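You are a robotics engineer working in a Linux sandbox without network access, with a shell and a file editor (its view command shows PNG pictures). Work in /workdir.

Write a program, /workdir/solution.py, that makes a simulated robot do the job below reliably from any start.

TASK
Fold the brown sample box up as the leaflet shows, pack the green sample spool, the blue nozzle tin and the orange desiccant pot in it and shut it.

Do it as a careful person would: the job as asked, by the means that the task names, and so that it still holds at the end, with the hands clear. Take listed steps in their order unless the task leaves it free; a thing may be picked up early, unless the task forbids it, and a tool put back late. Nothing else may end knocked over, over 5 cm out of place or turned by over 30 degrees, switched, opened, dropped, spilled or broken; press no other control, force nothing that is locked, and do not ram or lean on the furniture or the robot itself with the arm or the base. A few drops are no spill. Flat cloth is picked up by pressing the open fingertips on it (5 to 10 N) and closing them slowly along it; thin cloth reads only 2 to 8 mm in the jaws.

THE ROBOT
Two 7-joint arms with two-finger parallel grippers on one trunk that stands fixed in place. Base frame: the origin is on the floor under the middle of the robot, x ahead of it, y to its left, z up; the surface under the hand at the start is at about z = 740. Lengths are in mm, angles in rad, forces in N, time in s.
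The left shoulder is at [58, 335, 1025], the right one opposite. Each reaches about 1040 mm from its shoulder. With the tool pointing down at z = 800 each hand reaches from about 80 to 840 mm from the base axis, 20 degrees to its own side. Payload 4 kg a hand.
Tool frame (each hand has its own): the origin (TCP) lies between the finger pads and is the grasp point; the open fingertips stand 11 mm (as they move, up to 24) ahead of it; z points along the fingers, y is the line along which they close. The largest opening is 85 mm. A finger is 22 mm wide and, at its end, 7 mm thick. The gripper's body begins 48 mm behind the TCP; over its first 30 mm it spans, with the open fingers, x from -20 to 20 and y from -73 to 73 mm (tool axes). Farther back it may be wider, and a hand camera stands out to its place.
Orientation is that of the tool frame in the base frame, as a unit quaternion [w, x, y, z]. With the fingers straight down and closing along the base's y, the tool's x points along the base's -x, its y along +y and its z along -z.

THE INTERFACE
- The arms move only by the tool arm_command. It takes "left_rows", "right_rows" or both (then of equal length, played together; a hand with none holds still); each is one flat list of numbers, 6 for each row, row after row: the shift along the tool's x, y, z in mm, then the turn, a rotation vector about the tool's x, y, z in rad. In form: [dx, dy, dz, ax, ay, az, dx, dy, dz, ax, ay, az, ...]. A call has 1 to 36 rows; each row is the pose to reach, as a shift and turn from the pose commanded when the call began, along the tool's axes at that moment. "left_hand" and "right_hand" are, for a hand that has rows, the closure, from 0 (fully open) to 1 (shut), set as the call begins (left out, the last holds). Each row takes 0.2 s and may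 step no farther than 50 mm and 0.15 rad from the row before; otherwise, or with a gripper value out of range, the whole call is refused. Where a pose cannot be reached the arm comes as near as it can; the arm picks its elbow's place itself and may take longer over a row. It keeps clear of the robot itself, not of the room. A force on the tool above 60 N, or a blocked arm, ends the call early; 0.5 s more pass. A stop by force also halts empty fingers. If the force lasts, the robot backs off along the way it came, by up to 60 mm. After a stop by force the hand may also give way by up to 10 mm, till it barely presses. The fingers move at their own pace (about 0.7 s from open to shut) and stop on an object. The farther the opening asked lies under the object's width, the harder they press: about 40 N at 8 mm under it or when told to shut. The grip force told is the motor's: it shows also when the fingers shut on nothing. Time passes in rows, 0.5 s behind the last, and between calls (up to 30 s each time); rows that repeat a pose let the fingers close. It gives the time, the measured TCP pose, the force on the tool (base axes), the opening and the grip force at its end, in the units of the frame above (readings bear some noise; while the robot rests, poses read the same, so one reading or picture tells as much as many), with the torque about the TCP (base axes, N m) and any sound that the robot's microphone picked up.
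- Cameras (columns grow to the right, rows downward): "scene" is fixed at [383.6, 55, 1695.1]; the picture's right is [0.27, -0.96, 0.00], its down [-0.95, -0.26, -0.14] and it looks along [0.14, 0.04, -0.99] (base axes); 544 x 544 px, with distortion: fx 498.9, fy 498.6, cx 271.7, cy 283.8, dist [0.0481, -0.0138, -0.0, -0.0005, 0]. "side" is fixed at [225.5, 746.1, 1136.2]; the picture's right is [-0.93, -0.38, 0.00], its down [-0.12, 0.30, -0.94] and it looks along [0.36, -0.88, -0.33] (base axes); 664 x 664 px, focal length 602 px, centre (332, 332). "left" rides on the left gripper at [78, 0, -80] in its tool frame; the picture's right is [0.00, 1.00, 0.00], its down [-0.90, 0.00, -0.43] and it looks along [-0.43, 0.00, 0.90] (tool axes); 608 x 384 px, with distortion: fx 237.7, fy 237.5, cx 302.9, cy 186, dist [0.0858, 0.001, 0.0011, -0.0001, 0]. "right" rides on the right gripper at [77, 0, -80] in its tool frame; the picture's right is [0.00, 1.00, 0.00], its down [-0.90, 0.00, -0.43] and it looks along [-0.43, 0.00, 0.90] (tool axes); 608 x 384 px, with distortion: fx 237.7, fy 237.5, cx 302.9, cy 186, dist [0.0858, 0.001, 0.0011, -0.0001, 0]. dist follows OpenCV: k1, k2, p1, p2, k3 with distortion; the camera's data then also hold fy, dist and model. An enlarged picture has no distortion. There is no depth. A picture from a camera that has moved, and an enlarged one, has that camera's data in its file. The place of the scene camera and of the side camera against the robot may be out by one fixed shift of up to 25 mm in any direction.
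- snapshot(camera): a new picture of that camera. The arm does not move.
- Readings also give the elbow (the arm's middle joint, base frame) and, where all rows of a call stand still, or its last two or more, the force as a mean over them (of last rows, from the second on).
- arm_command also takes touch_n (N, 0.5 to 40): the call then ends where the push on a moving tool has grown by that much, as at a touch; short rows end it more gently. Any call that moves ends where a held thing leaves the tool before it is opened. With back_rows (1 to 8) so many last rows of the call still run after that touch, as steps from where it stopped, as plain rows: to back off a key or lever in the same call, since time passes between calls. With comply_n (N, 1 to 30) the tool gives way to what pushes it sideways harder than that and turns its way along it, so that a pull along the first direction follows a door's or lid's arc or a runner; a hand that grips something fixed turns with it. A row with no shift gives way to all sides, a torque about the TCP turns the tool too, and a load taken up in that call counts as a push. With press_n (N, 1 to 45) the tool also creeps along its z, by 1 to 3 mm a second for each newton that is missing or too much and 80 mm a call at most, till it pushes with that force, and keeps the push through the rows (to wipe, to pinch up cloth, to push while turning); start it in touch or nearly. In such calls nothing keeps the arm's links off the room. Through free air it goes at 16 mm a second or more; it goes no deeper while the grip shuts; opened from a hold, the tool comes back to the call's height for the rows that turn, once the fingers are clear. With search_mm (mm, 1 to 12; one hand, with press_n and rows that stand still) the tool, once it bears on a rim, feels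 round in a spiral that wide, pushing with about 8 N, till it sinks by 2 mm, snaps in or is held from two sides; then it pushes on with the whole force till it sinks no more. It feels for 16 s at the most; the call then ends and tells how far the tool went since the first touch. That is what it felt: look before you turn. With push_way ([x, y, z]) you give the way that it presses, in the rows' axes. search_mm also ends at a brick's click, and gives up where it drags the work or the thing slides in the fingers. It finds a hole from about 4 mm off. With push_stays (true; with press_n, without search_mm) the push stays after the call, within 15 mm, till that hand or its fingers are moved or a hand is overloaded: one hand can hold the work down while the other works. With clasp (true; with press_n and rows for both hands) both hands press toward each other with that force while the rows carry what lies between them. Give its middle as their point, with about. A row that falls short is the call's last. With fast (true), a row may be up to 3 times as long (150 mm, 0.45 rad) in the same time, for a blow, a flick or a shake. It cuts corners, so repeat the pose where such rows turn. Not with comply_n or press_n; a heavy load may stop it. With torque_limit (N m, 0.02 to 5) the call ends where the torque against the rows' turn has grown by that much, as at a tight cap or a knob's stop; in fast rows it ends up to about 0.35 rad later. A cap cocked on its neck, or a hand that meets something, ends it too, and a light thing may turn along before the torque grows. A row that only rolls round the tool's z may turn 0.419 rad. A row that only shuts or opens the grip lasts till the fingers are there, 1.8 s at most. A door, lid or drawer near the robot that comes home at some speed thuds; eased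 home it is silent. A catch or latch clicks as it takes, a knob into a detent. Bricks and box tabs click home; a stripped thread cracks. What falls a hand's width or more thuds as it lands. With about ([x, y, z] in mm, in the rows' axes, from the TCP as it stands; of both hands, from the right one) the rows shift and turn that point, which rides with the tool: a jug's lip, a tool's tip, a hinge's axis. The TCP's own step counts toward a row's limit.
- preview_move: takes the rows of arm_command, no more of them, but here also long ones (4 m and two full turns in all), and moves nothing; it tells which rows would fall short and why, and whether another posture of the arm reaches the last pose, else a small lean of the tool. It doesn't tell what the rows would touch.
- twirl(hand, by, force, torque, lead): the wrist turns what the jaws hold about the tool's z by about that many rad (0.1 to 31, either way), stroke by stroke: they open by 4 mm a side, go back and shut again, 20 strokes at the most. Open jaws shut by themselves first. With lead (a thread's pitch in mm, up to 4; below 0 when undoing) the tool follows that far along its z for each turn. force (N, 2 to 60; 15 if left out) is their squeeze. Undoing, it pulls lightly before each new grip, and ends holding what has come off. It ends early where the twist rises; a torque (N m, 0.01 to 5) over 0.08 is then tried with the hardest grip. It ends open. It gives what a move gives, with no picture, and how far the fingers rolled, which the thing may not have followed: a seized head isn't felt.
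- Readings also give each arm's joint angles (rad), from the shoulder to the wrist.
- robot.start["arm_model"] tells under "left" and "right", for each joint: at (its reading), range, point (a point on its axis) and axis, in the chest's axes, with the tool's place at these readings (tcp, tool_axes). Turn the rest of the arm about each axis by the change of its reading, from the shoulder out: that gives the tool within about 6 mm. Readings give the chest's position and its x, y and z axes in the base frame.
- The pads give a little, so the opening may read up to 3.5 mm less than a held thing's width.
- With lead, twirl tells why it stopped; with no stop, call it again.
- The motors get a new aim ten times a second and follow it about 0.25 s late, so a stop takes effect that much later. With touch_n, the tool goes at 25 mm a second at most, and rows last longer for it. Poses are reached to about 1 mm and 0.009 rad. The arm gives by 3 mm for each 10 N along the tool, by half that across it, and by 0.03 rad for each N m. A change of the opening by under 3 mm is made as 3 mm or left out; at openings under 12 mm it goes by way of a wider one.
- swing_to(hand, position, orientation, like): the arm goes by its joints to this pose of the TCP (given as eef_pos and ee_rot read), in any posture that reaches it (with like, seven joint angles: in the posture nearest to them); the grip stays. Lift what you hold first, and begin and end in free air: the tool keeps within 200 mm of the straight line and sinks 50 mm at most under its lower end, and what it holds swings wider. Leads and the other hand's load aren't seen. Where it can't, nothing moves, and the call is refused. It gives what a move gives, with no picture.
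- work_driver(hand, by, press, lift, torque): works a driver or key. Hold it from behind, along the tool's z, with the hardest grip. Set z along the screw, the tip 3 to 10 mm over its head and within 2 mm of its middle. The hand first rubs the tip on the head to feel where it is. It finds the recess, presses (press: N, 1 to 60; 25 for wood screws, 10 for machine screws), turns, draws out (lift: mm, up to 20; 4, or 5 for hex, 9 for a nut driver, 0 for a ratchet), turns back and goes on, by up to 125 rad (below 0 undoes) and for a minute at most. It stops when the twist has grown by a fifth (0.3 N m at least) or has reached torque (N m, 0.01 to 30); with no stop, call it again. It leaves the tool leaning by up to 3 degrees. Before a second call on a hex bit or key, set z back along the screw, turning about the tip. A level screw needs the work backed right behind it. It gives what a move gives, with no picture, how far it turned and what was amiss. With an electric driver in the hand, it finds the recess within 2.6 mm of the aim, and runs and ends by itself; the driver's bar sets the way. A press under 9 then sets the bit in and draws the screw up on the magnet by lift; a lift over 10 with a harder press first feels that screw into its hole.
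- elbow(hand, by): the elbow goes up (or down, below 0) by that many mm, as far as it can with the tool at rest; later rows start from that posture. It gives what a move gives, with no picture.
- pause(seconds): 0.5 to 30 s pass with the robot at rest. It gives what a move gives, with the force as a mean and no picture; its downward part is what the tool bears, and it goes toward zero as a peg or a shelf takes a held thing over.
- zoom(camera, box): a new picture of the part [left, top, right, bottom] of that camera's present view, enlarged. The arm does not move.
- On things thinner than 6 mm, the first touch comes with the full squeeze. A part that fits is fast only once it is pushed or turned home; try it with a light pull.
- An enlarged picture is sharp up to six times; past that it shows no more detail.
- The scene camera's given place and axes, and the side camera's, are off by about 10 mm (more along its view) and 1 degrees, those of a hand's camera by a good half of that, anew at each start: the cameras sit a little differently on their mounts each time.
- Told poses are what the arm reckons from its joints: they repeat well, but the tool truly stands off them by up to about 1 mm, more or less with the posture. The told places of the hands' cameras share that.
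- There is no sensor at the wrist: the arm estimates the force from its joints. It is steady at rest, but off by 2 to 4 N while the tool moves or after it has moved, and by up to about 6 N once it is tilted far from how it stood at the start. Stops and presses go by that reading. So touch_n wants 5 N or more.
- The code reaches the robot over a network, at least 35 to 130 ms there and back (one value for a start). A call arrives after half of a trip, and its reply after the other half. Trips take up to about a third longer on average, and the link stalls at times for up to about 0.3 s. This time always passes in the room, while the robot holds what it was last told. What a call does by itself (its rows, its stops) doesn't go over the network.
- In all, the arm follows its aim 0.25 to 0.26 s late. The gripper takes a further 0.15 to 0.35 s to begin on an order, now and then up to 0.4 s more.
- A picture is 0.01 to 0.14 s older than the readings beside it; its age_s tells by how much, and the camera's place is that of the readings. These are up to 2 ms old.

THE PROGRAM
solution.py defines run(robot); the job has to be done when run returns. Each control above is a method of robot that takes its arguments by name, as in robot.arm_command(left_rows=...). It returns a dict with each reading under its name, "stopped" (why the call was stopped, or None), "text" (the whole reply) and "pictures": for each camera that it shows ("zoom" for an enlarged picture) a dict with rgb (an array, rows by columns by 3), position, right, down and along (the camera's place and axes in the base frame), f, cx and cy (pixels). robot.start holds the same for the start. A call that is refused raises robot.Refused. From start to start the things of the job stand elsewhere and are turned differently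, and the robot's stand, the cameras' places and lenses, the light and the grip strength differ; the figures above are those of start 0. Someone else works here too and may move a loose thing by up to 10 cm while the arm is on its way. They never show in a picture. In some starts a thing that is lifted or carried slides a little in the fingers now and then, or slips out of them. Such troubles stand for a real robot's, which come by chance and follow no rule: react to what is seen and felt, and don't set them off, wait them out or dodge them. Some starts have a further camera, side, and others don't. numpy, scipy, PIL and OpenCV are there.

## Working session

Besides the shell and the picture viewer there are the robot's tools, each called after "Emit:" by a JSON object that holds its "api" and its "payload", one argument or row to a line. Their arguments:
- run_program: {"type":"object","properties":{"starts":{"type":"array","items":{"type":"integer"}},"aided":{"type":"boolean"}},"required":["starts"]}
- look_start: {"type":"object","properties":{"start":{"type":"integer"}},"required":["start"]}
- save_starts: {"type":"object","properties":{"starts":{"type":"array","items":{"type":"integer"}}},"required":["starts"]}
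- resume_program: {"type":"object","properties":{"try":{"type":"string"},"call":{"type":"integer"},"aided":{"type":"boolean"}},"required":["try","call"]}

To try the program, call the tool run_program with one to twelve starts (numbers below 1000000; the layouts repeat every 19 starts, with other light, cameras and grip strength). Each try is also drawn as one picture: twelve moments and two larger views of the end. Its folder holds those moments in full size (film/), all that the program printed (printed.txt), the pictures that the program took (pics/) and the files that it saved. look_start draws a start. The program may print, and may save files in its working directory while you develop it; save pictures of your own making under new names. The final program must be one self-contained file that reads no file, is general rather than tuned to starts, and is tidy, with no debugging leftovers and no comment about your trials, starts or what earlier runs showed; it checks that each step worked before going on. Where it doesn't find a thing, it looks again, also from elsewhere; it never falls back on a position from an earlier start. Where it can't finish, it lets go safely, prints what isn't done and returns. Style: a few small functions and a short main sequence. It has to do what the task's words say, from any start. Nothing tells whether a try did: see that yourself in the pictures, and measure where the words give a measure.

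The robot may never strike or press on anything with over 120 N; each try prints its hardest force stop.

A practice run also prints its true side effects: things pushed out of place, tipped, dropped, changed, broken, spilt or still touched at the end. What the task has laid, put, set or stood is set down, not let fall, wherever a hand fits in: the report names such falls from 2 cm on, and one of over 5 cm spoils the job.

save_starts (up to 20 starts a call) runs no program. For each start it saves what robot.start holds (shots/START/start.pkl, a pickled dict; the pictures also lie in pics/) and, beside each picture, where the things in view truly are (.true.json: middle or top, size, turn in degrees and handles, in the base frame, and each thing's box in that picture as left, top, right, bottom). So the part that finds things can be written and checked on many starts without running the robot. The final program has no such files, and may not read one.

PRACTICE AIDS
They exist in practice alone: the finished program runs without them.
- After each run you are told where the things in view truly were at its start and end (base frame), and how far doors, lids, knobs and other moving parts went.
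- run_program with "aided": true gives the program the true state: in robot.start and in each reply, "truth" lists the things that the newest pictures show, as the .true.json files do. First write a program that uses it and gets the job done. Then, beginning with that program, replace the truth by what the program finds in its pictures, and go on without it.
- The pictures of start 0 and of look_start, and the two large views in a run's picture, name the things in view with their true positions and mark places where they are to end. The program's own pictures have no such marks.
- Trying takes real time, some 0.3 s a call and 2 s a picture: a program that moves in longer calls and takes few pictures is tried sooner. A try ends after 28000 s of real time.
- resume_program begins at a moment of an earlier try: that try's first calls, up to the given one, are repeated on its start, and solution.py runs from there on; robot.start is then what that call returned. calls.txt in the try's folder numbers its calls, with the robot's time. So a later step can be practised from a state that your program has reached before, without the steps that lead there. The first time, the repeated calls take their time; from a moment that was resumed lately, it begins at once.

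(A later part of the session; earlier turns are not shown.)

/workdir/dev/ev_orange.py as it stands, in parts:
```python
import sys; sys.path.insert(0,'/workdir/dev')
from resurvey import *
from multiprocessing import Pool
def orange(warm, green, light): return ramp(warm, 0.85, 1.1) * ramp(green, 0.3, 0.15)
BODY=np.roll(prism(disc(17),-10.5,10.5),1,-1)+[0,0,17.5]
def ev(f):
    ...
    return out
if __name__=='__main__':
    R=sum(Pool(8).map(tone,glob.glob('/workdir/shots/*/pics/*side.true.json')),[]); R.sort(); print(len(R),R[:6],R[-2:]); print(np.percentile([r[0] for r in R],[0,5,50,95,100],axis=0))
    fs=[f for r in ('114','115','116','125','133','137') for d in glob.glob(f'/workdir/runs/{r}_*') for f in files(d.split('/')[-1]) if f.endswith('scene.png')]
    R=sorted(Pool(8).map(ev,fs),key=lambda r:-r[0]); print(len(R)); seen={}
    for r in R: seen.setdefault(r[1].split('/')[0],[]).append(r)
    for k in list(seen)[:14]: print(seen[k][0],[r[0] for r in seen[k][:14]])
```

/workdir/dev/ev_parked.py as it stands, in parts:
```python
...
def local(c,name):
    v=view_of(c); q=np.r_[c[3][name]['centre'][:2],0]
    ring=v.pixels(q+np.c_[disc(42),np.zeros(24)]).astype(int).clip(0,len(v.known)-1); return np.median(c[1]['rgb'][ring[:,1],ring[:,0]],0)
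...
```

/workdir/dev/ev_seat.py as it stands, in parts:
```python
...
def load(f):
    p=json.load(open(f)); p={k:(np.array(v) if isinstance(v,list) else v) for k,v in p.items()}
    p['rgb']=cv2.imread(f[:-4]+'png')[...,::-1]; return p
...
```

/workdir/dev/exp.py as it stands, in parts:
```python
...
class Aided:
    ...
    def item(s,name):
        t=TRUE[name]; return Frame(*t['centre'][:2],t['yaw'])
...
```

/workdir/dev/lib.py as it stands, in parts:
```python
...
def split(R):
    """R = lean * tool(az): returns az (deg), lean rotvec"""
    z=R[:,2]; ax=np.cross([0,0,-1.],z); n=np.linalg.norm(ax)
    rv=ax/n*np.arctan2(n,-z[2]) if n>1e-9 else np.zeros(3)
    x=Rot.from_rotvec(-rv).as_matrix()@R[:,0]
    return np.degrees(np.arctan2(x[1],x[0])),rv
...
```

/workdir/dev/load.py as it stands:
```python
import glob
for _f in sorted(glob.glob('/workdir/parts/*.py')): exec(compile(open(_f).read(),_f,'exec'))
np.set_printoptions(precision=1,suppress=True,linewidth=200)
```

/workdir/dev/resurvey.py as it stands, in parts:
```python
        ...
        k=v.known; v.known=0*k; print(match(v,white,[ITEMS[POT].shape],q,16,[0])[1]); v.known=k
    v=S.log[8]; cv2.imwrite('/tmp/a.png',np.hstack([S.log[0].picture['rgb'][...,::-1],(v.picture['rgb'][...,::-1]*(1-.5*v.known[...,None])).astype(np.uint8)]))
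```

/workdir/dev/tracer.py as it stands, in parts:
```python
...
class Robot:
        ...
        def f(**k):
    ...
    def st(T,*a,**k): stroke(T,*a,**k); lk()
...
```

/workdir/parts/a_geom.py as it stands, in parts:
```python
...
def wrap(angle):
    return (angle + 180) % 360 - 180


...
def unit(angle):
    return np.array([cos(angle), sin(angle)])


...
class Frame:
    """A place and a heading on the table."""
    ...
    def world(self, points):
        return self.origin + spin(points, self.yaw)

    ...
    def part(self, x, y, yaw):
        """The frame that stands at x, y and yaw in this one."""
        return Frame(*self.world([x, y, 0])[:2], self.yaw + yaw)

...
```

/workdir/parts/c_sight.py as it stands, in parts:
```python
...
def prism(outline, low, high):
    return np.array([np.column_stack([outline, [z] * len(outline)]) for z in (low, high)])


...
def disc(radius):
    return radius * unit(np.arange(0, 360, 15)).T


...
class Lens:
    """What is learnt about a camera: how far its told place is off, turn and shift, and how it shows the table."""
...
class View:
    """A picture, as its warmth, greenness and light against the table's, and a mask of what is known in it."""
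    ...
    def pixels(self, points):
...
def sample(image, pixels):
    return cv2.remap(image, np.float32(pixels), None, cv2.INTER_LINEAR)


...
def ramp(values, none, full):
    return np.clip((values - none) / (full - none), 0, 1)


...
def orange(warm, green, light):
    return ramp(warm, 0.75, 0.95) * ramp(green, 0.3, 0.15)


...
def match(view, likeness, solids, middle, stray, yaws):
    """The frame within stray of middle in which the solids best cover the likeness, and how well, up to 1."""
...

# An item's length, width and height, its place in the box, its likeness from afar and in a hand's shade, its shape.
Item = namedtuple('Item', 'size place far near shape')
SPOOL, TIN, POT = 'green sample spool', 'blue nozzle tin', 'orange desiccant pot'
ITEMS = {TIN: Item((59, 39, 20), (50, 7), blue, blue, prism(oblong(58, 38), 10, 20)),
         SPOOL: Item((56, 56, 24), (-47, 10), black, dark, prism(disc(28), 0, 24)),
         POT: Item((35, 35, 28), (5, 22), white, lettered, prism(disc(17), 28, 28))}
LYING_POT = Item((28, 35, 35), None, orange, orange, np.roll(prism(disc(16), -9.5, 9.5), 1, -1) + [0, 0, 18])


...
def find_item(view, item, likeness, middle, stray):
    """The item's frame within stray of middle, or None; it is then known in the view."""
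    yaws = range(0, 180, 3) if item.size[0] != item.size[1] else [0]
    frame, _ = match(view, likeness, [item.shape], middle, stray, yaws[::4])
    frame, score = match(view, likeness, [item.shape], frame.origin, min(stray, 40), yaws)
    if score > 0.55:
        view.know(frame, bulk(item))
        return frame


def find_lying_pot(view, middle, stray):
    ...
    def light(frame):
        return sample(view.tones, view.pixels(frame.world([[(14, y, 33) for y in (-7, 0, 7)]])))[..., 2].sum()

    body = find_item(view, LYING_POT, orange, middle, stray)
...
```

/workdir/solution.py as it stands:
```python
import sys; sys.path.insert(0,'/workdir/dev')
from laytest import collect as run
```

Emit:
{"api": "run_program", "payload": {
  "starts": [1073,1116,96,1038],
  "aided": true
}}

```text
start 1073: the program ran to its end; ended at 338 s after 226 calls; force stops 0; side effects: none; picture: runs/141_start1073/film.png
truly, at the start (base frame, mm): brown sample box middle [507.0, 125.0, 741.0], turned -20.0 degrees; green sample spool middle [349.0, 320.0, 752.0], turned -43.0 degrees; brown sample box inside top [507.0, 127.0, 743.0], turned -20.0 degrees; blue nozzle tin middle [317.0, -98.0, 750.0], turned -50.0 degrees; orange desiccant pot middle [389.0, -45.0, 754.0], turned -169.0 degrees; brown sample box left lid wing middle [471.0, 326.0, 741.0], turned to 0.0 degrees (shut 90.0, open 0.0); brown sample box right front ear middle [581.0, 1.0, 741.0], turned to -0.0 degrees (shut 90.0, open 0.0); brown sample box lid flap middle [594.0, 364.0, 741.0], turned to 0.0 degrees (shut 90.0, open 0.0); brown sample box lid middle [567.0, 289.0, 741.0], turned to 0.0 degrees (shut 90.0, open 0.0); brown sample box inner wall middle [460.0, -4.0,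 741.0], turned to 0.0 degrees (shut 90.0, open 0.0); brown sample box wall top middle [468.0, 18.0, 741.0], turned to -0.0 degrees (shut 90.0, open 0.0); brown sample box front wall middle [476.0, 41.0, 741.0], turned to -0.0 degrees (shut 90.0, open 0.0); brown sample box left back ear middle [432.0, 247.0, 741.0], turned to 0.0 degrees (shut 90.0, open 0.0); brown sample box back wall middle [538.0, 209.0, 741.0], turned to -0.0 degrees (shut 90.0, open 0.0); brown sample box right lid wing middle [664.0, 256.0, 741.0], turned to 0.0 degrees (shut 90.0, open 0.0); brown sample box right side middle [612.0, 86.0, 741.0], turned to 0.0 degrees (shut 90.0, open 0.0)
truly, at the end (base frame, mm): brown sample box middle [507.0, 125.0, 741.0], turned -20.0 degrees; green sample spool middle [349.0, 320.0, 752.0], turned -43.0 degrees; brown sample box inside top [507.0, 126.0, 743.0], turned -20.0 degrees; blue nozzle tin middle [317.0, -98.0, 750.0], turned -50.0 degrees; orange desiccant pot middle [484.0, -55.0, 757.0], turned -132.0 degrees; brown sample box left lid wing middle [471.0, 326.0, 742.0], turned to 0.0 degrees (shut 90.0, open 0.0); brown sample box left back ear middle [432.0, 247.0, 742.0], turned to 0.0 degrees (shut 90.0, open 0.0); planet carrier middle [569.0, -446.0, 758.0], turned -81.0 degrees; ring gear middle [529.0, -572.0, 754.0], turned -108.0 degrees; brown sample box left side middle [401.0, 163.0, 742.0], turned to 0.0 degrees (shut 90.0, open 0.0); brown sample box lid middle [567.0, 289.0, 741.0], turned to -0.0 degrees (shut 90.0, open 0.0); brown sample box lid flap middle [594.0, 364.0, 742.0], turned to 0.0 degrees (shut 90.0, open 0.0); brown sample box back wall middle [538.0, 209.0, 741.0], turned to 0.0 degrees (shut 90.0,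 open 0.0); yellow cloth middle [513.0, 629.0, 758.0], its own corners [[441.0, 699.0, 743.0], [511.0, 622.0, 743.0], [638.0, 584.0, 743.0], [444.0, 616.0, 743.0]], 25% lying open; brown sample box left front ear middle [370.0, 77.0, 742.0], turned to 0.1 degrees (shut 90.0, open 0.0); brown sample box right lid wing middle [664.0, 256.0, 742.0], turned to 0.0 degrees (shut 90.0, open 0.0)
truly, parts that move: brown sample box left lid wing turns from 90 (shut) to 0 (open) degrees: 0 at the start, 0 to 0 on the way, 0 at the end; brown sample box right front ear turns from 90 (shut) to 0 (open) degrees: -0 at the start, -0 to -0 on the way, 0 at the end; brown sample box lid flap turns from 90 (shut) to 0 (open) degrees: 0 at the start, 0 to 0 on the way, 0 at the end; brown sample box lid turns from 90 (shut) to 0 (open) degrees: 0 at the start, 0 to 0 on the way, -0 at the end; brown sample box inner wall turns from 90 (shut) to 0 (open) degrees: 0 at the start, 0 to 0 on the way, 0 at the end; brown sample box wall top turns from 90 (shut) to 0 (open) degrees: -0 at the start, -0 to 0.1 on the way, 0.1 at the end; brown sample box front wall turns from 90 (shut) to 0 (open) degrees: -0 at the start, -0.1 to -0 on the way, -0 at the end; brown sample box left back ear turns from 90 (shut) to 0 (open) degrees: 0 at the start, 0 to 0 on the way, 0 at the end

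start 1116: the program ran to its end; ended at 331 s after 226 calls; force stops 0; side effects: none; picture: runs/141_start1116/film.png
truly, at the start (base frame, mm): brown sample box middle [509.0, 13.0, 741.0], turned -95.0 degrees; green sample spool middle [618.0, 219.0, 752.0], turned 55.0 degrees; brown sample box inside top [511.0, 13.0, 743.0], turned -95.0 degrees; blue nozzle tin middle [605.0, -210.0, 750.0], turned 27.0 degrees; orange desiccant pot middle [648.0, -140.0, 754.0], turned 178.0 degrees; brown sample box right side middle [499.0, -98.0, 741.0], turned to 0.0 degrees (shut 90.0, open 0.0); brown sample box right back ear middle [588.0, -106.0, 741.0], turned to 0.0 degrees (shut 90.0, open 0.0); brown sample box right front ear middle [408.0, -90.0, 741.0], turned to -0.0 degrees (shut 90.0, open 0.0); brown sample box right lid wing middle [676.0, -105.0, 741.0], turned to 0.0 degrees (shut 90.0, open 0.0); brown sample box back wall middle [598.0, 5.0, 741.0], turned to -0.0 degrees (shut 90.0, open 0.0); brown sample box front wall middle [420.0, 21.0, 741.0], turned to -0.0 degrees (shut 90.0, open 0.0); brown sample box left front ear middle [428.0, 133.0, 741.0], turned to -0.0 degrees (shut 90.0, open 0.0); brown sample box wall top middle [396.0, 24.0, 741.0], turned to -0.0 degrees (shut 90.0, open 0.0); brown sample box left side middle [519.0, 125.0, 741.0], turned to 0.0 degrees (shut 90.0, open 0.0); brown sample box lid middle [683.0, -2.0, 741.0], turned to -0.0 degrees (shut 90.0, open 0.0); brown sample box inner wall middle [372.0, 26.0, 741.0], turned to -0.0 degrees (shut 90.0, open 0.0)
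truly, at the end (base frame, mm): brown sample box middle [509.0, 13.0, 742.0], turned -95.0 degrees; green sample spool middle [618.0, 219.0, 752.0], turned 55.0 degrees; brown sample box inside top [511.0, 13.0, 743.0], turned -95.0 degrees; blue nozzle tin middle [605.0, -210.0, 750.0], turned 27.0 degrees; orange desiccant pot middle [556.0, -126.0, 760.0], turned 55.0 degrees; brown sample box left front ear middle [428.0, 133.0, 742.0], turned to 0.0 degrees (shut 90.0, open 0.0); yellow cloth middle [612.0, 529.0, 758.0], its own corners [[541.0, 600.0, 743.0], [611.0, 522.0, 743.0], [737.0, 484.0, 743.0], [544.0, 516.0, 743.0]], 25% lying open; brown sample box right front ear middle [408.0, -90.0, 742.0], turned to 0.0 degrees (shut 90.0, open 0.0); brown sample box left side middle [519.0, 125.0, 741.0], turned to -0.0 degrees (shut 90.0, open 0.0); brown sample box right side middle [499.0, -98.0, 742.0], turned to -0.0 degrees (shut 90.0, open 0.0); planet carrier middle [669.0, -546.0, 758.0], turned -81.0 degrees; brown sample box inner wall middle [372.0, 26.0, 742.0], turned to -0.0 degrees (shut 90.0, open 0.0); brown sample box right back ear middle [588.0, -106.0, 742.0], turned to 0.0 degrees (shut 90.0, open 0.0); brown sample box wall top middle [396.0, 24.0, 742.0], turned to -0.0 degrees (shut 90.0, open 0.0); brown sample box left back ear middle [608.0, 117.0, 742.0], turned to 0.0 degrees (shut 90.0, open 0.0); brown sample box front wall middle [420.0, 21.0, 742.0], turned to 0.0 degrees (shut 90.0, open 0.0)
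truly, parts that move: brown sample box right side turns from 90 (shut) to 0 (open) degrees: 0 at the start, 0 to 0 on the way, -0 at the end; brown sample box right back ear turns from 90 (shut) to 0 (open) degrees: 0 at the start, 0 to 0.1 on the way, 0 at the end; brown sample box right front ear turns from 90 (shut) to 0 (open) degrees: -0 at the start, -0 to -0 on the way, 0 at the end; brown sample box right lid wing turns from 90 (shut) to 0 (open) degrees: 0 at the start, -0.2 to 0 on the way, -0.1 at the end; brown sample box back wall turns from 90 (shut) to 0 (open) degrees: -0 at the start, -0 to -0 on the way, 0 at the end; brown sample box front wall turns from 90 (shut) to 0 (open) degrees: -0 at the start, -0 to -0 on the way, 0 at the end; brown sample box left front ear turns from 90 (shut) to 0 (open) degrees: -0 at the start, -0 to -0 on the way, 0 at the end; brown sample box wall top turns from 90 (shut) to 0 (open) degrees: -0 at the start, -0 to -0 on the way, -0 at the end

start 96: the program ran to its end; ended at 62 s after 35 calls; force stops 0; side effects: none; picture: runs/141_start96/film.png
truly, at the start (base frame, mm): brown sample box middle [498.0, 44.0, 741.0], turned -94.0 degrees; green sample spool middle [534.0, 223.0, 752.0], turned 136.0 degrees; brown sample box inside top [499.0, 44.0, 743.0], turned -94.0 degrees; blue nozzle tin middle [514.0, -197.0, 750.0], turned -149.0 degrees; orange desiccant pot middle [360.0, -187.0, 754.0], turned -66.0 degrees; brown sample box left side middle [506.0, 156.0, 741.0], turned to 0.0 degrees (shut 90.0, open 0.0); brown sample box left back ear middle [595.0, 149.0, 741.0], turned to 0.0 degrees (shut 90.0, open 0.0); brown sample box left front ear middle [415.0,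 163.0, 741.0], turned to -0.0 degrees (shut 90.0, open 0.0); brown sample box back wall middle [587.0, 37.0, 741.0], turned to -0.0 degrees (shut 90.0, open 0.0); brown sample box front wall middle [408.0, 51.0, 741.0], turned to -0.0 degrees (shut 90.0, open 0.0); brown sample box left lid wing middle [682.0, 133.0, 741.0], turned to 0.0 degrees (shut 90.0, open 0.0); brown sample box wall top middle [384.0, 53.0, 741.0], turned to -0.0 degrees (shut 90.0, open 0.0); brown sample box inner wall middle [361.0, 55.0, 741.0], turned to 0.0 degrees (shut 90.0, open 0.0); brown sample box lid middle [672.0, 31.0, 741.0], turned to -0.0 degrees (shut 90.0, open 0.0); brown sample box right side middle [489.0, -68.0, 741.0], turned to 0.0 degrees (shut 90.0, open 0.0); brown sample box right back ear middle [578.0, -74.0, 741.0], turned to 0.0 degrees (shut 90.0, open 0.0)
truly, at the end (base frame, mm): brown sample box middle [498.0, 44.0, 741.0], turned -94.0 degrees; green sample spool middle [534.0, 223.0, 752.0], turned 136.0 degrees; brown sample box inside top [499.0, 44.0, 743.0], turned -94.0 degrees; blue nozzle tin middle [514.0, -197.0, 750.0], turned -149.0 degrees; orange desiccant pot middle [749.0, -29.0, 760.0], turned -59.0 degrees; yellow cloth middle [562.0, 529.0, 758.0], its own corners [[491.0, 600.0, 743.0], [561.0, 522.0, 743.0], [687.0, 484.0, 743.0], [494.0, 516.0, 743.0]], 25% lying open; brown sample box left front ear middle [415.0, 163.0, 741.0], turned to -0.0 degrees (shut 90.0, open 0.0); brown sample box left side middle [506.0, 156.0, 741.0], turned to -0.0 degrees (shut 90.0, open 0.0); planet carrier middle [619.0, -546.0, 758.0], turned -81.0 degrees; ring gear middle [579.0, -672.0, 754.0], turned -108.0 degrees; brown sample box right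 front ear middle [398.0, -60.0, 741.0], turned to 0.0 degrees (shut 90.0, open 0.0); brown sample box inner wall middle [361.0, 55.0, 741.0], turned to 0.0 degrees (shut 90.0, open 0.0); brown sample box wall top middle [384.0, 53.0, 741.0], turned to 0.0 degrees (shut 90.0, open 0.0); brown sample box left back ear middle [595.0, 149.0, 741.0], turned to 0.0 degrees (shut 90.0, open 0.0); brown sample box front wall middle [408.0, 51.0, 741.0], turned to 0.0 degrees (shut 90.0, open 0.0); brown sample box right side middle [489.0, -68.0, 741.0], turned to 0.0 degrees (shut 90.0, open 0.0)
truly, parts that move: brown sample box left side turns from 90 (shut) to 0 (open) degrees: 0 at the start, 0 to 0 on the way, -0 at the end; brown sample box left back ear turns from 90 (shut) to 0 (open) degrees: 0 at the start, 0 to 0 on the way, 0 at the end; brown sample box left front ear turns from 90 (shut) to 0 (open) degrees: -0 at the start, -0 to -0 on the way, -0 at the end; brown sample box back wall turns from 90 (shut) to 0 (open) degrees: -0 at the start, -0 to -0 on the way, 0 at the end; brown sample box front wall turns from 90 (shut) to 0 (open) degrees: -0 at the start, -0 to -0 on the way, 0 at the end; brown sample box left lid wing turns from 90 (shut) to 0 (open) degrees: 0 at the start, 0 to 0 on the way, 0 at the end; brown sample box wall top turns from 90 (shut) to 0 (open) degrees: -0 at the start, -0 to -0 on the way, 0 at the end; brown sample box inner wall turns from 90 (shut) to 0 (open) degrees: 0 at the start, 0 to 0 on the way, 0 at the end

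start 1038: the program ran to its end; ended at 302 s after 237 calls; force stops 0; side effects: none; picture: runs/141_start1038/film.png
truly, at the start (base frame, mm): brown sample box middle [520.0, 80.0, 741.0], turned -94.0 degrees; green sample spool middle [473.0, 338.0, 752.0], turned -23.0 degrees; brown sample box inside top [521.0, 79.0, 743.0], turned -94.0 degrees; blue nozzle tin middle [523.0, -150.0, 750.0], turned -20.0 degrees; orange desiccant pot middle [644.0, -144.0, 754.0], turned -12.0 degrees; brown sample box left side middle [528.0, 191.0, 741.0], turned to 0.0 degrees (shut 90.0, open 0.0); brown sample box left front ear middle [437.0, 198.0, 741.0], turned to -0.0 degrees (shut 90.0, open 0.0); brown sample box left back ear middle [617.0, 185.0, 741.0], turned to 0.0 degrees (shut 90.0, open 0.0); brown sample box front wall middle [430.0, 86.0, 741.0], turned to -0.0 degrees (shut 90.0, open 0.0); brown sample box wall top middle [406.0, 88.0, 741.0], turned to -0.0 degrees (shut 90.0, open 0.0); brown sample box inner wall middle [383.0, 90.0, 741.0], turned to -0.0 degrees (shut 90.0, open 0.0); brown sample box back wall middle [609.0, 73.0, 741.0], turned to -0.0 degrees (shut 90.0, open 0.0); brown sample box right side middle [511.0, -32.0, 741.0], turned to 0.0 degrees (shut 90.0, open 0.0); brown sample box left lid wing middle [704.0, 169.0, 741.0], turned to 0.0 degrees (shut 90.0, open 0.0); brown sample box right back ear middle [600.0, -39.0, 741.0], turned to 0.0 degrees (shut 90.0, open 0.0); brown sample box right front ear middle [420.0, -25.0, 741.0], turned to -0.0 degrees (shut 90.0, open 0.0)
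truly, at the end (base frame, mm): brown sample box middle [520.0, 80.0, 741.0], turned -94.0 degrees; green sample spool middle [473.0, 338.0, 752.0], turned -23.0 degrees; brown sample box inside top [521.0, 80.0, 743.0], turned -94.0 degrees; blue nozzle tin middle [523.0, -150.0, 750.0], turned -20.0 degrees; orange desiccant pot middle [549.0, 39.0, 757.0], turned -41.0 degrees; brown sample box left front ear middle [437.0, 198.0, 742.0], turned to 0.0 degrees (shut 90.0, open 0.0); brown sample box left side middle [528.0, 192.0, 742.0], turned to 0.0 degrees (shut 90.0, open 0.0); brown sample box inner wall middle [383.0, 90.0, 742.0], turned to -0.0 degrees (shut 90.0, open 0.0); brown sample box wall top middle [406.0, 88.0, 742.0], turned to -0.0 degrees (shut 90.0, open 0.0); brown sample box front wall middle [430.0, 86.0, 742.0], turned to 0.0 degrees (shut 90.0, open 0.0); brown sample box left back ear middle [617.0, 185.0, 742.0], turned to 0.0 degrees (shut 90.0, open 0.0); yellow cloth middle [663.0, 579.0, 758.0], its own corners [[591.0, 649.0, 743.0], [661.0, 572.0, 743.0], [788.0, 534.0, 743.0], [594.0, 566.0, 743.0]], 25% lying open; ring gear middle [679.0, -622.0, 754.0], turned -108.0 degrees; brown sample box right front ear middle [420.0, -25.0, 742.0], turned to 0.1 degrees (shut 90.0, open 0.0); planet carrier middle [719.0, -496.0, 758.0], turned -81.0 degrees; brown sample box right side middle [511.0, -32.0, 742.0], turned to 0.0 degrees (shut 90.0, open 0.0)
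truly, parts that move: brown sample box left side turns from 90 (shut) to 0 (open) degrees: 0 at the start, 0 to 0 on the way, 0 at the end; brown sample box left front ear turns from 90 (shut) to 0 (open) degrees: -0 at the start, -0 to -0 on the way, 0 at the end; brown sample box left back ear turns from 90 (shut) to 0 (open) degrees: 0 at the start, 0 to 0 on the way, 0 at the end; brown sample box front wall turns from 90 (shut) to 0 (open) degrees: -0 at the start, -0 to -0 on the way, 0 at the end; brown sample box wall top turns from 90 (shut) to 0 (open) degrees: -0 at the start, -0 to -0 on the way, -0 at the end; brown sample box inner wall turns from 90 (shut) to 0 (open) degrees: -0 at the start, -0 to -0 on the way, -0 at the end; brown sample box back wall turns from 90 (shut) to 0 (open) degrees: -0 at the start, -0 to -0 on the way, 0 at the end; brown sample box right side turns from 90 (shut) to 0 (open) degrees: 0 at the start, 0 to 0 on the way, 0 at the end
```

```bash
cd /workdir; tail -n 8 runs/141_start96/log.txt | cut -c1-150; cat > dev/ev_lying.py <<'P'
import sys; sys.path.insert(0,'/workdir/dev')
from load import *
import pickle
def view(p,st,cam):
    L=Lens(); L.error,L.white=st['lenses'][cam]; return View({**p,'rgb':cv2.imdecode(p['rgb'],1)},L)
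D=[d|{'run':f[14:24]} for f in sorted(glob.glob('/workdir/runs/141_*/lying.pkl')) for d in pickle.load(open(f,'rb')) if 70<d['tilt']<110]
if __name__=='__main__':
    ims=[]
    for i,d in enumerate(D):
        v=view(d['wide'],d['state'],'scene'); T=Frame(*d['true']); u=v.pixels(T.origin+[0,0,17])
        im=cv2.resize(cv2.getRectSubPix(np.ascontiguousarray(v.picture['rgb'][...,::-1]),(36,36),tuple(map(float,u))),(126,126),interpolation=cv2.INTER_CUBIC)
        q=(v.pixels(T.world([14,0,33]))-u+17.5)*3.5+1.2; cv2.circle(im,tuple(map(int,q)),2,(255,0,0),-1); cv2.putText(im,str(i),(2,12),0,.4,(0,0,255)); ims.append(im)
    ims+=[0*ims[0]]*(-len(ims)%11); cv2.imwrite('/tmp/a.png',np.vstack([np.hstack(ims[i:i+11]) for i in range(0,len(ims),11)]))
P
python3 dev/ev_lying.py
```

```text
  look t61 #35 box [496.8  44.7 -94.5] err [-0.6 -1.3 -0.5]  NO  pot  pot tilt 88 yaw -59.0
   at [ 55.3 255.5  20. ]
Traceback (most recent call last):
  File "/workdir/dev/laytest.py", line 62, in collect
    load.attempt(S,step); guess=goal.yaw
                   ^^^^
UnboundLocalError: cannot access local variable 'step' where it is not associated with a value
```

View /tmp/a.png

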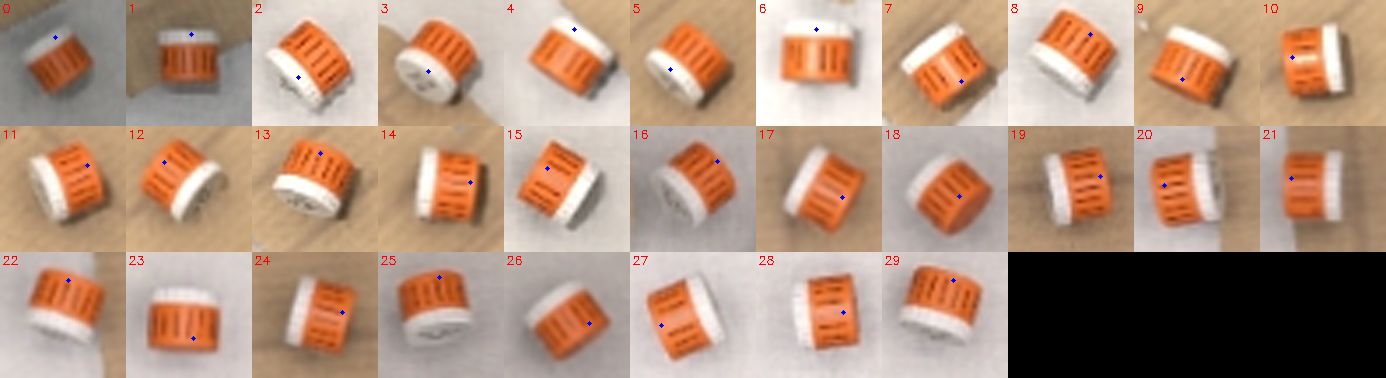

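```bash
cd /workdir && sed -i "s/^if __name__=='__main__':/for d in D[7:]: T=Frame(*d['true']).part(7,0,180); d['true']=np.r_[T.origin[:2],T.yaw]\nif __name__=='__main__':/" dev/ev_lying.py && cat > /tmp/f.py <<'P'
import sys; sys.path.insert(0,'/workdir/dev')
from ev_lying import *
import resurvey
V=[(view(d['wide'],d['state'],'scene'),view(d['hover'],d['state'],d['hand']) if 'hover' in d else None,Frame(*d['true'])) for d in D]
for f,n,t in (('140_start95',57,(741,246,-164)),('141_start96',35,(749,-29,-149)),('140_start107',76,(613,-149,127)),('140_start107',132,(525,257,-91))):
    d=pickle.load(open(f'/workdir/runs/{f}/look{n:03d}.pkl','rb')); c=d['true'][POT]['centre']; V.append((view(d['wide'],d['after'],'scene'),None,Frame(*c[:2],t[2]).part(-3.5,0,0)))
def arc(r,a,l): return np.roll(prism(r*unit(np.arange(90-a,91+a,15)).T,-l,l),1,-1)+[0,0,18]
for lo,hi in ((.75,.95),(.7,.9),(.8,1.)):
  def orange(warm, green, light): return ramp(warm, lo, hi) * ramp(green, 0.3, 0.15)
  for name,B in (('full',arc(16,180,9.5)),('half',arc(17,90,9.5)),('75',arc(17,75,10)),('60',arc(17,60,10))):
    E=[];H=[]
    for v,h,T in V:
        fr,s=match(v,orange,[B],T.origin,30,range(0,180,6))
        def light(f): return sample(v.tones,v.pixels(f.world([[(x,y,33) for y in (-7,0,7)] for x in (12,14,16,18)])))[...,2].mean(1).max()
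        a,b=light(fr),light(fr.part(0,0,180)); g=fr if a>b else fr.part(0,0,180)
        E.append([s,*T.local(g.origin)[:2],wrap(g.yaw-T.yaw),abs(a-b)])
        if h: fr,s=match(h,orange,[B],T.origin,26,range(0,180,12)); H.append([s,*T.local(fr.origin)[:2]])
    E=np.array(E);H=np.array(H)
    print(lo,name,'score',np.sort(E[:,0])[:3]*100,'xy',abs(E[:,1:3]).max(0),'yaw',np.sort(abs(E[:,3]))[-6:].round(),'margin',np.sort(E[:,4])[:3]*100,'| hover',np.sort(H[:,0])[:3]*100,abs(H[:,1:]).max(0))
P
python3 /tmp/f.py
```

```text
0.75 full score [47.8 49.8 51.8] xy [8.2 2.5] yaw [133. 135. 140. 145. 152. 155.] margin [1.3 2.  2. ] | hover [48.6 49.5 50.8] [10.   6.3]
0.75 half score [50.3 51.4 51.9] xy [5.5 4.5] yaw [ 20.  22.  35. 146. 147. 157.] margin [1.8 1.8 3.8] | hover [50.7 52.6 53.5] [10.   6.1]
0.75 75 score [50.8 51.2 53.2] xy [4.3 4.5] yaw [ 20.  21.  26.  35. 146. 147.] margin [1.4 1.8 2.2] | hover [52.4 55.7 56.3] [10.   5.2]
0.75 60 score [55.8 57.7 59.5] xy [4.8 6. ] yaw [ 17.  20.  21.  21.  29. 146.] margin [2.2 9.3 9.5] | hover [61.8 63.2 63.6] [11.4  5.2]
0.7 full score [50.1 51.7 55.5] xy [8.2 2.5] yaw [133. 140. 141. 145. 152. 155.] margin [1.3 1.4 2. ] | hover [50.3 51.5 52.2] [10.   4.5]
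0.7 half score [53.1 54.8 55.4] xy [5.5 4.5] yaw [ 20.  22.  35. 146. 147. 157.] margin [1.8 1.8 3.8] | hover [52.7 54.4 54.5] [10.   5.2]
0.7 75 score [54.6 54.6 56.9] xy [4.  4.5] yaw [ 15.  15.  16.  29. 146. 147.] margin [1.5 1.8 8. ] | hover [54.3 57.3 57.8] [10.   5.2]
0.7 60 score [60.  60.4 62.4] xy [4.8 6. ] yaw [ 13.  17.  20.  21.  29. 146.] margin [2.2 9.3 9.5] | hover [63.8 65.3 65.6] [11.4  5.2]
0.8 full score [45.7 47.4 48.5] xy [6.5 4. ] yaw [129. 140. 145. 152. 155. 160.] margin [0.  1.3 2. ] | hover [46.7 46.9 49.2] [10.   6.3]
0.8 half score [47.9 48.1 48.7] xy [4.8 6. ] yaw [ 20.  22.  47. 141. 146. 157.] margin [1.8 2.2 3.8] | hover [48.7 49.7 51.2] [10.  6.]
0.8 75 score [47.2 48.  50. ] xy [4.3 4.5] yaw [ 20.  21.  26.  35. 146. 147.] margin [1.4 1.8 2.2] | hover [50.5 53.  53.8] [11.4  5.2]
0.8 60 score [51.8 54.6 56.1] xy [4.4 6. ] yaw [ 20.  20.  21.  21.  35. 146.] margin [2.2 6.7 7.5] | hover [59.5 59.6 61.5] [11.4  5.2]
```

```bash
cd /workdir && python3 - <<'P'
def sub(p,*pairs):
    s=open(p).read()
    for a,b in pairs:
        assert s.count(a)==1,(p,a,s.count(a)); s=s.replace(a,b)
    open(p,'w').write(s)
sub('parts/c_sight.py',
("ramp(warm, 0.75, 0.95) * ramp(green, 0.3, 0.15)","ramp(warm, 0.7, 0.9) * ramp(green, 0.3, 0.15)"),
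("""LYING_POT = Item((28, 35, 35), None, orange, orange, np.roll(prism(disc(16), -9.5, 9.5), 1, -1) + [0, 0, 18])
""","""LYING_POT = Item((28, 35, 35), None, orange, orange, np.roll(prism(disc(17)[2:11], -10, 10), 1, -1) + [0, 0, 18], 0.4)
"""),
("""# An item's length, width and height, its place in the box, its likeness from afar and in a hand's shade, its shape.
Item = namedtuple('Item', 'size place far near shape')
""","""# An item's length, width and height, its place in the box, its likeness from afar and in a hand's shade,
# the shape that shows this likeness, and the least match that counts.
Item = namedtuple('Item', 'size place far near shape least', defaults=[0.55])
"""),
("if score > 0.55:","if score > item.least:"),
("""        return sample(view.tones, view.pixels(frame.world([[(14, y, 33) for y in (-7, 0, 7)]])))[..., 2].sum()
""","""        cap = [[(x, y, 33) for y in (-7, 0, 7)] for x in (12, 14, 16, 18)]
        return sample(view.tones, view.pixels(frame.world(cap)))[..., 2].sum(1).max()
"""))
s=open('dev/ev_orange.py').read()
s=s.replace("def orange(warm, green, light): return ramp(warm, 0.85, 1.1) * ramp(green, 0.3, 0.15)\n","").replace("BODY=np.roll(prism(disc(17),-10.5,10.5),1,-1)+[0,0,17.5]","BODY=LYING_POT.shape")
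s=s.replace("    R=sum(Pool","    #R=sum(Pool").replace("    R=sorted(Pool","    fs+=glob.glob('/workdir/shots/*/pics/*scene.png')\n    R=sorted(Pool").replace("r[1].split('/')[0]","r[1].split('/pics')[0]")
open('dev/ev_orange.py','w').write(s)
P
python3 dev/ev_orange.py | cut -c1-170
```

```text
2411
(0.84, '116_start83/pics/242_scene.png', array([646., -40.]), 96) [0.84, 0.83, 0.81, 0.78, 0.78, 0.78, 0.78, 0.78, 0.78, 0.78, 0.78, 0.77, 0.77, 0.77]
(0.77, '137_start107/pics/283_scene.png', array([ 624., -130.]), 0) [0.77, 0.77, 0.76, 0.76, 0.76, 0.76, 0.76, 0.76, 0.76, 0.76, 0.76, 0.76, 0.76, 0.76]
(0.21, '116_start84/pics/237_scene.png', array([574.,  12.]), 96) [0.21, 0.07, 0.06, 0.06, 0.06, 0.06, 0.06, 0.06, 0.05, 0.05, 0.04, 0.04, 0.04, 0.04]
(0.18, '114_start65/pics/180_scene.png', array([612., -82.]), 126) [0.18, 0.18, 0.12, 0.12, 0.09, 0.08, 0.07, 0.07, 0.07, 0.07, 0.07, 0.07, 0.07, 0.06]
(0.15, '125_start92/pics/039_scene.png', array([ 576., -212.]), 60) [0.15, 0.15, 0.14, 0.14, 0.14, 0.13, 0.13, 0.13, 0.13, 0.13, 0.13, 0.13, 0.13, 0.12]
(0.15, '/1099/pics/000_scene.png', array([ 574., -192.]), 60) [0.15]
(0.14, '115_start73/pics/095_scene.png', array([ 572., -212.]), 30) [0.14, 0.14, 0.13, 0.13, 0.13, 0.12, 0.12, 0.12, 0.12, 0.12, 0.12, 0.12, 0.12, 0.12]
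(0.14, '137_start96/pics/211_scene.png', array([420., 144.]), 120) [0.14, 0.12, 0.12, 0.12, 0.1, 0.09, 0.07, 0.06, 0.05, 0.04, 0.04, 0.03, 0.02, 0.02]
(0.13, '133_start1031/pics/238_scene.png', array([520.,  74.]), 150) [0.13, 0.09, 0.09, 0.07, 0.07, 0.05, 0.05, 0.05, 0.05, 0.05, 0.05, 0.04, 0.04, 0.04]
(0.13, '133_start1004/pics/221_scene.png', array([ 566., -186.]), 90) [0.13, 0.12, 0.12, 0.12, 0.12, 0.1, 0.09, 0.09, 0.09, 0.09, 0.09, 0.09, 0.09, 0.09]
(0.12, '115_start72/pics/176_scene.png', array([434.,  94.]), 174) [0.12, 0.11, 0.09, 0.08, 0.08, 0.07, 0.05, 0.02, 0.01, 0.01, 0.01, 0.01, 0.01, 0.0]
(0.12, '/1004/pics/000_scene.png', array([ 564., -186.]), 90) [0.12]
(0.12, '/16/pics/000_scene.png', array([ 562., -218.]), 42) [0.12]
(0.11, '116_start80/pics/175_scene.png', array([748., 374.]), 150) [0.11, 0.11, 0.1, 0.1, 0.1, 0.1, 0.08, 0.08, 0.08, 0.07, 0.07, 0.07, 0.07, 0.07]
```

```bash
cd /workdir && wc -l parts/*.py && cat dev/build.sh dev/traced.sh
```

```text
  105 parts/a_geom.py
  231 parts/b_arms.py
  310 parts/c_sight.py
  177 parts/c_zscene.py
  392 parts/d_steps.py
  311 parts/e_main.py
 1526 total
#!/bin/bash
# concatenates the parts into the self-contained program
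cd /workdir; python3 - <<'P'
import glob
open('solution.py','w').write('\n\n'.join(open(f).read() for f in sorted(glob.glob('parts/*.py'))))
P
python3 -c "import solution" && wc solution.py
#!/bin/bash
printf "import sys; sys.path.insert(0,'/workdir/dev')\nfrom tracer import traced as run\n" > /workdir/solution.py
```

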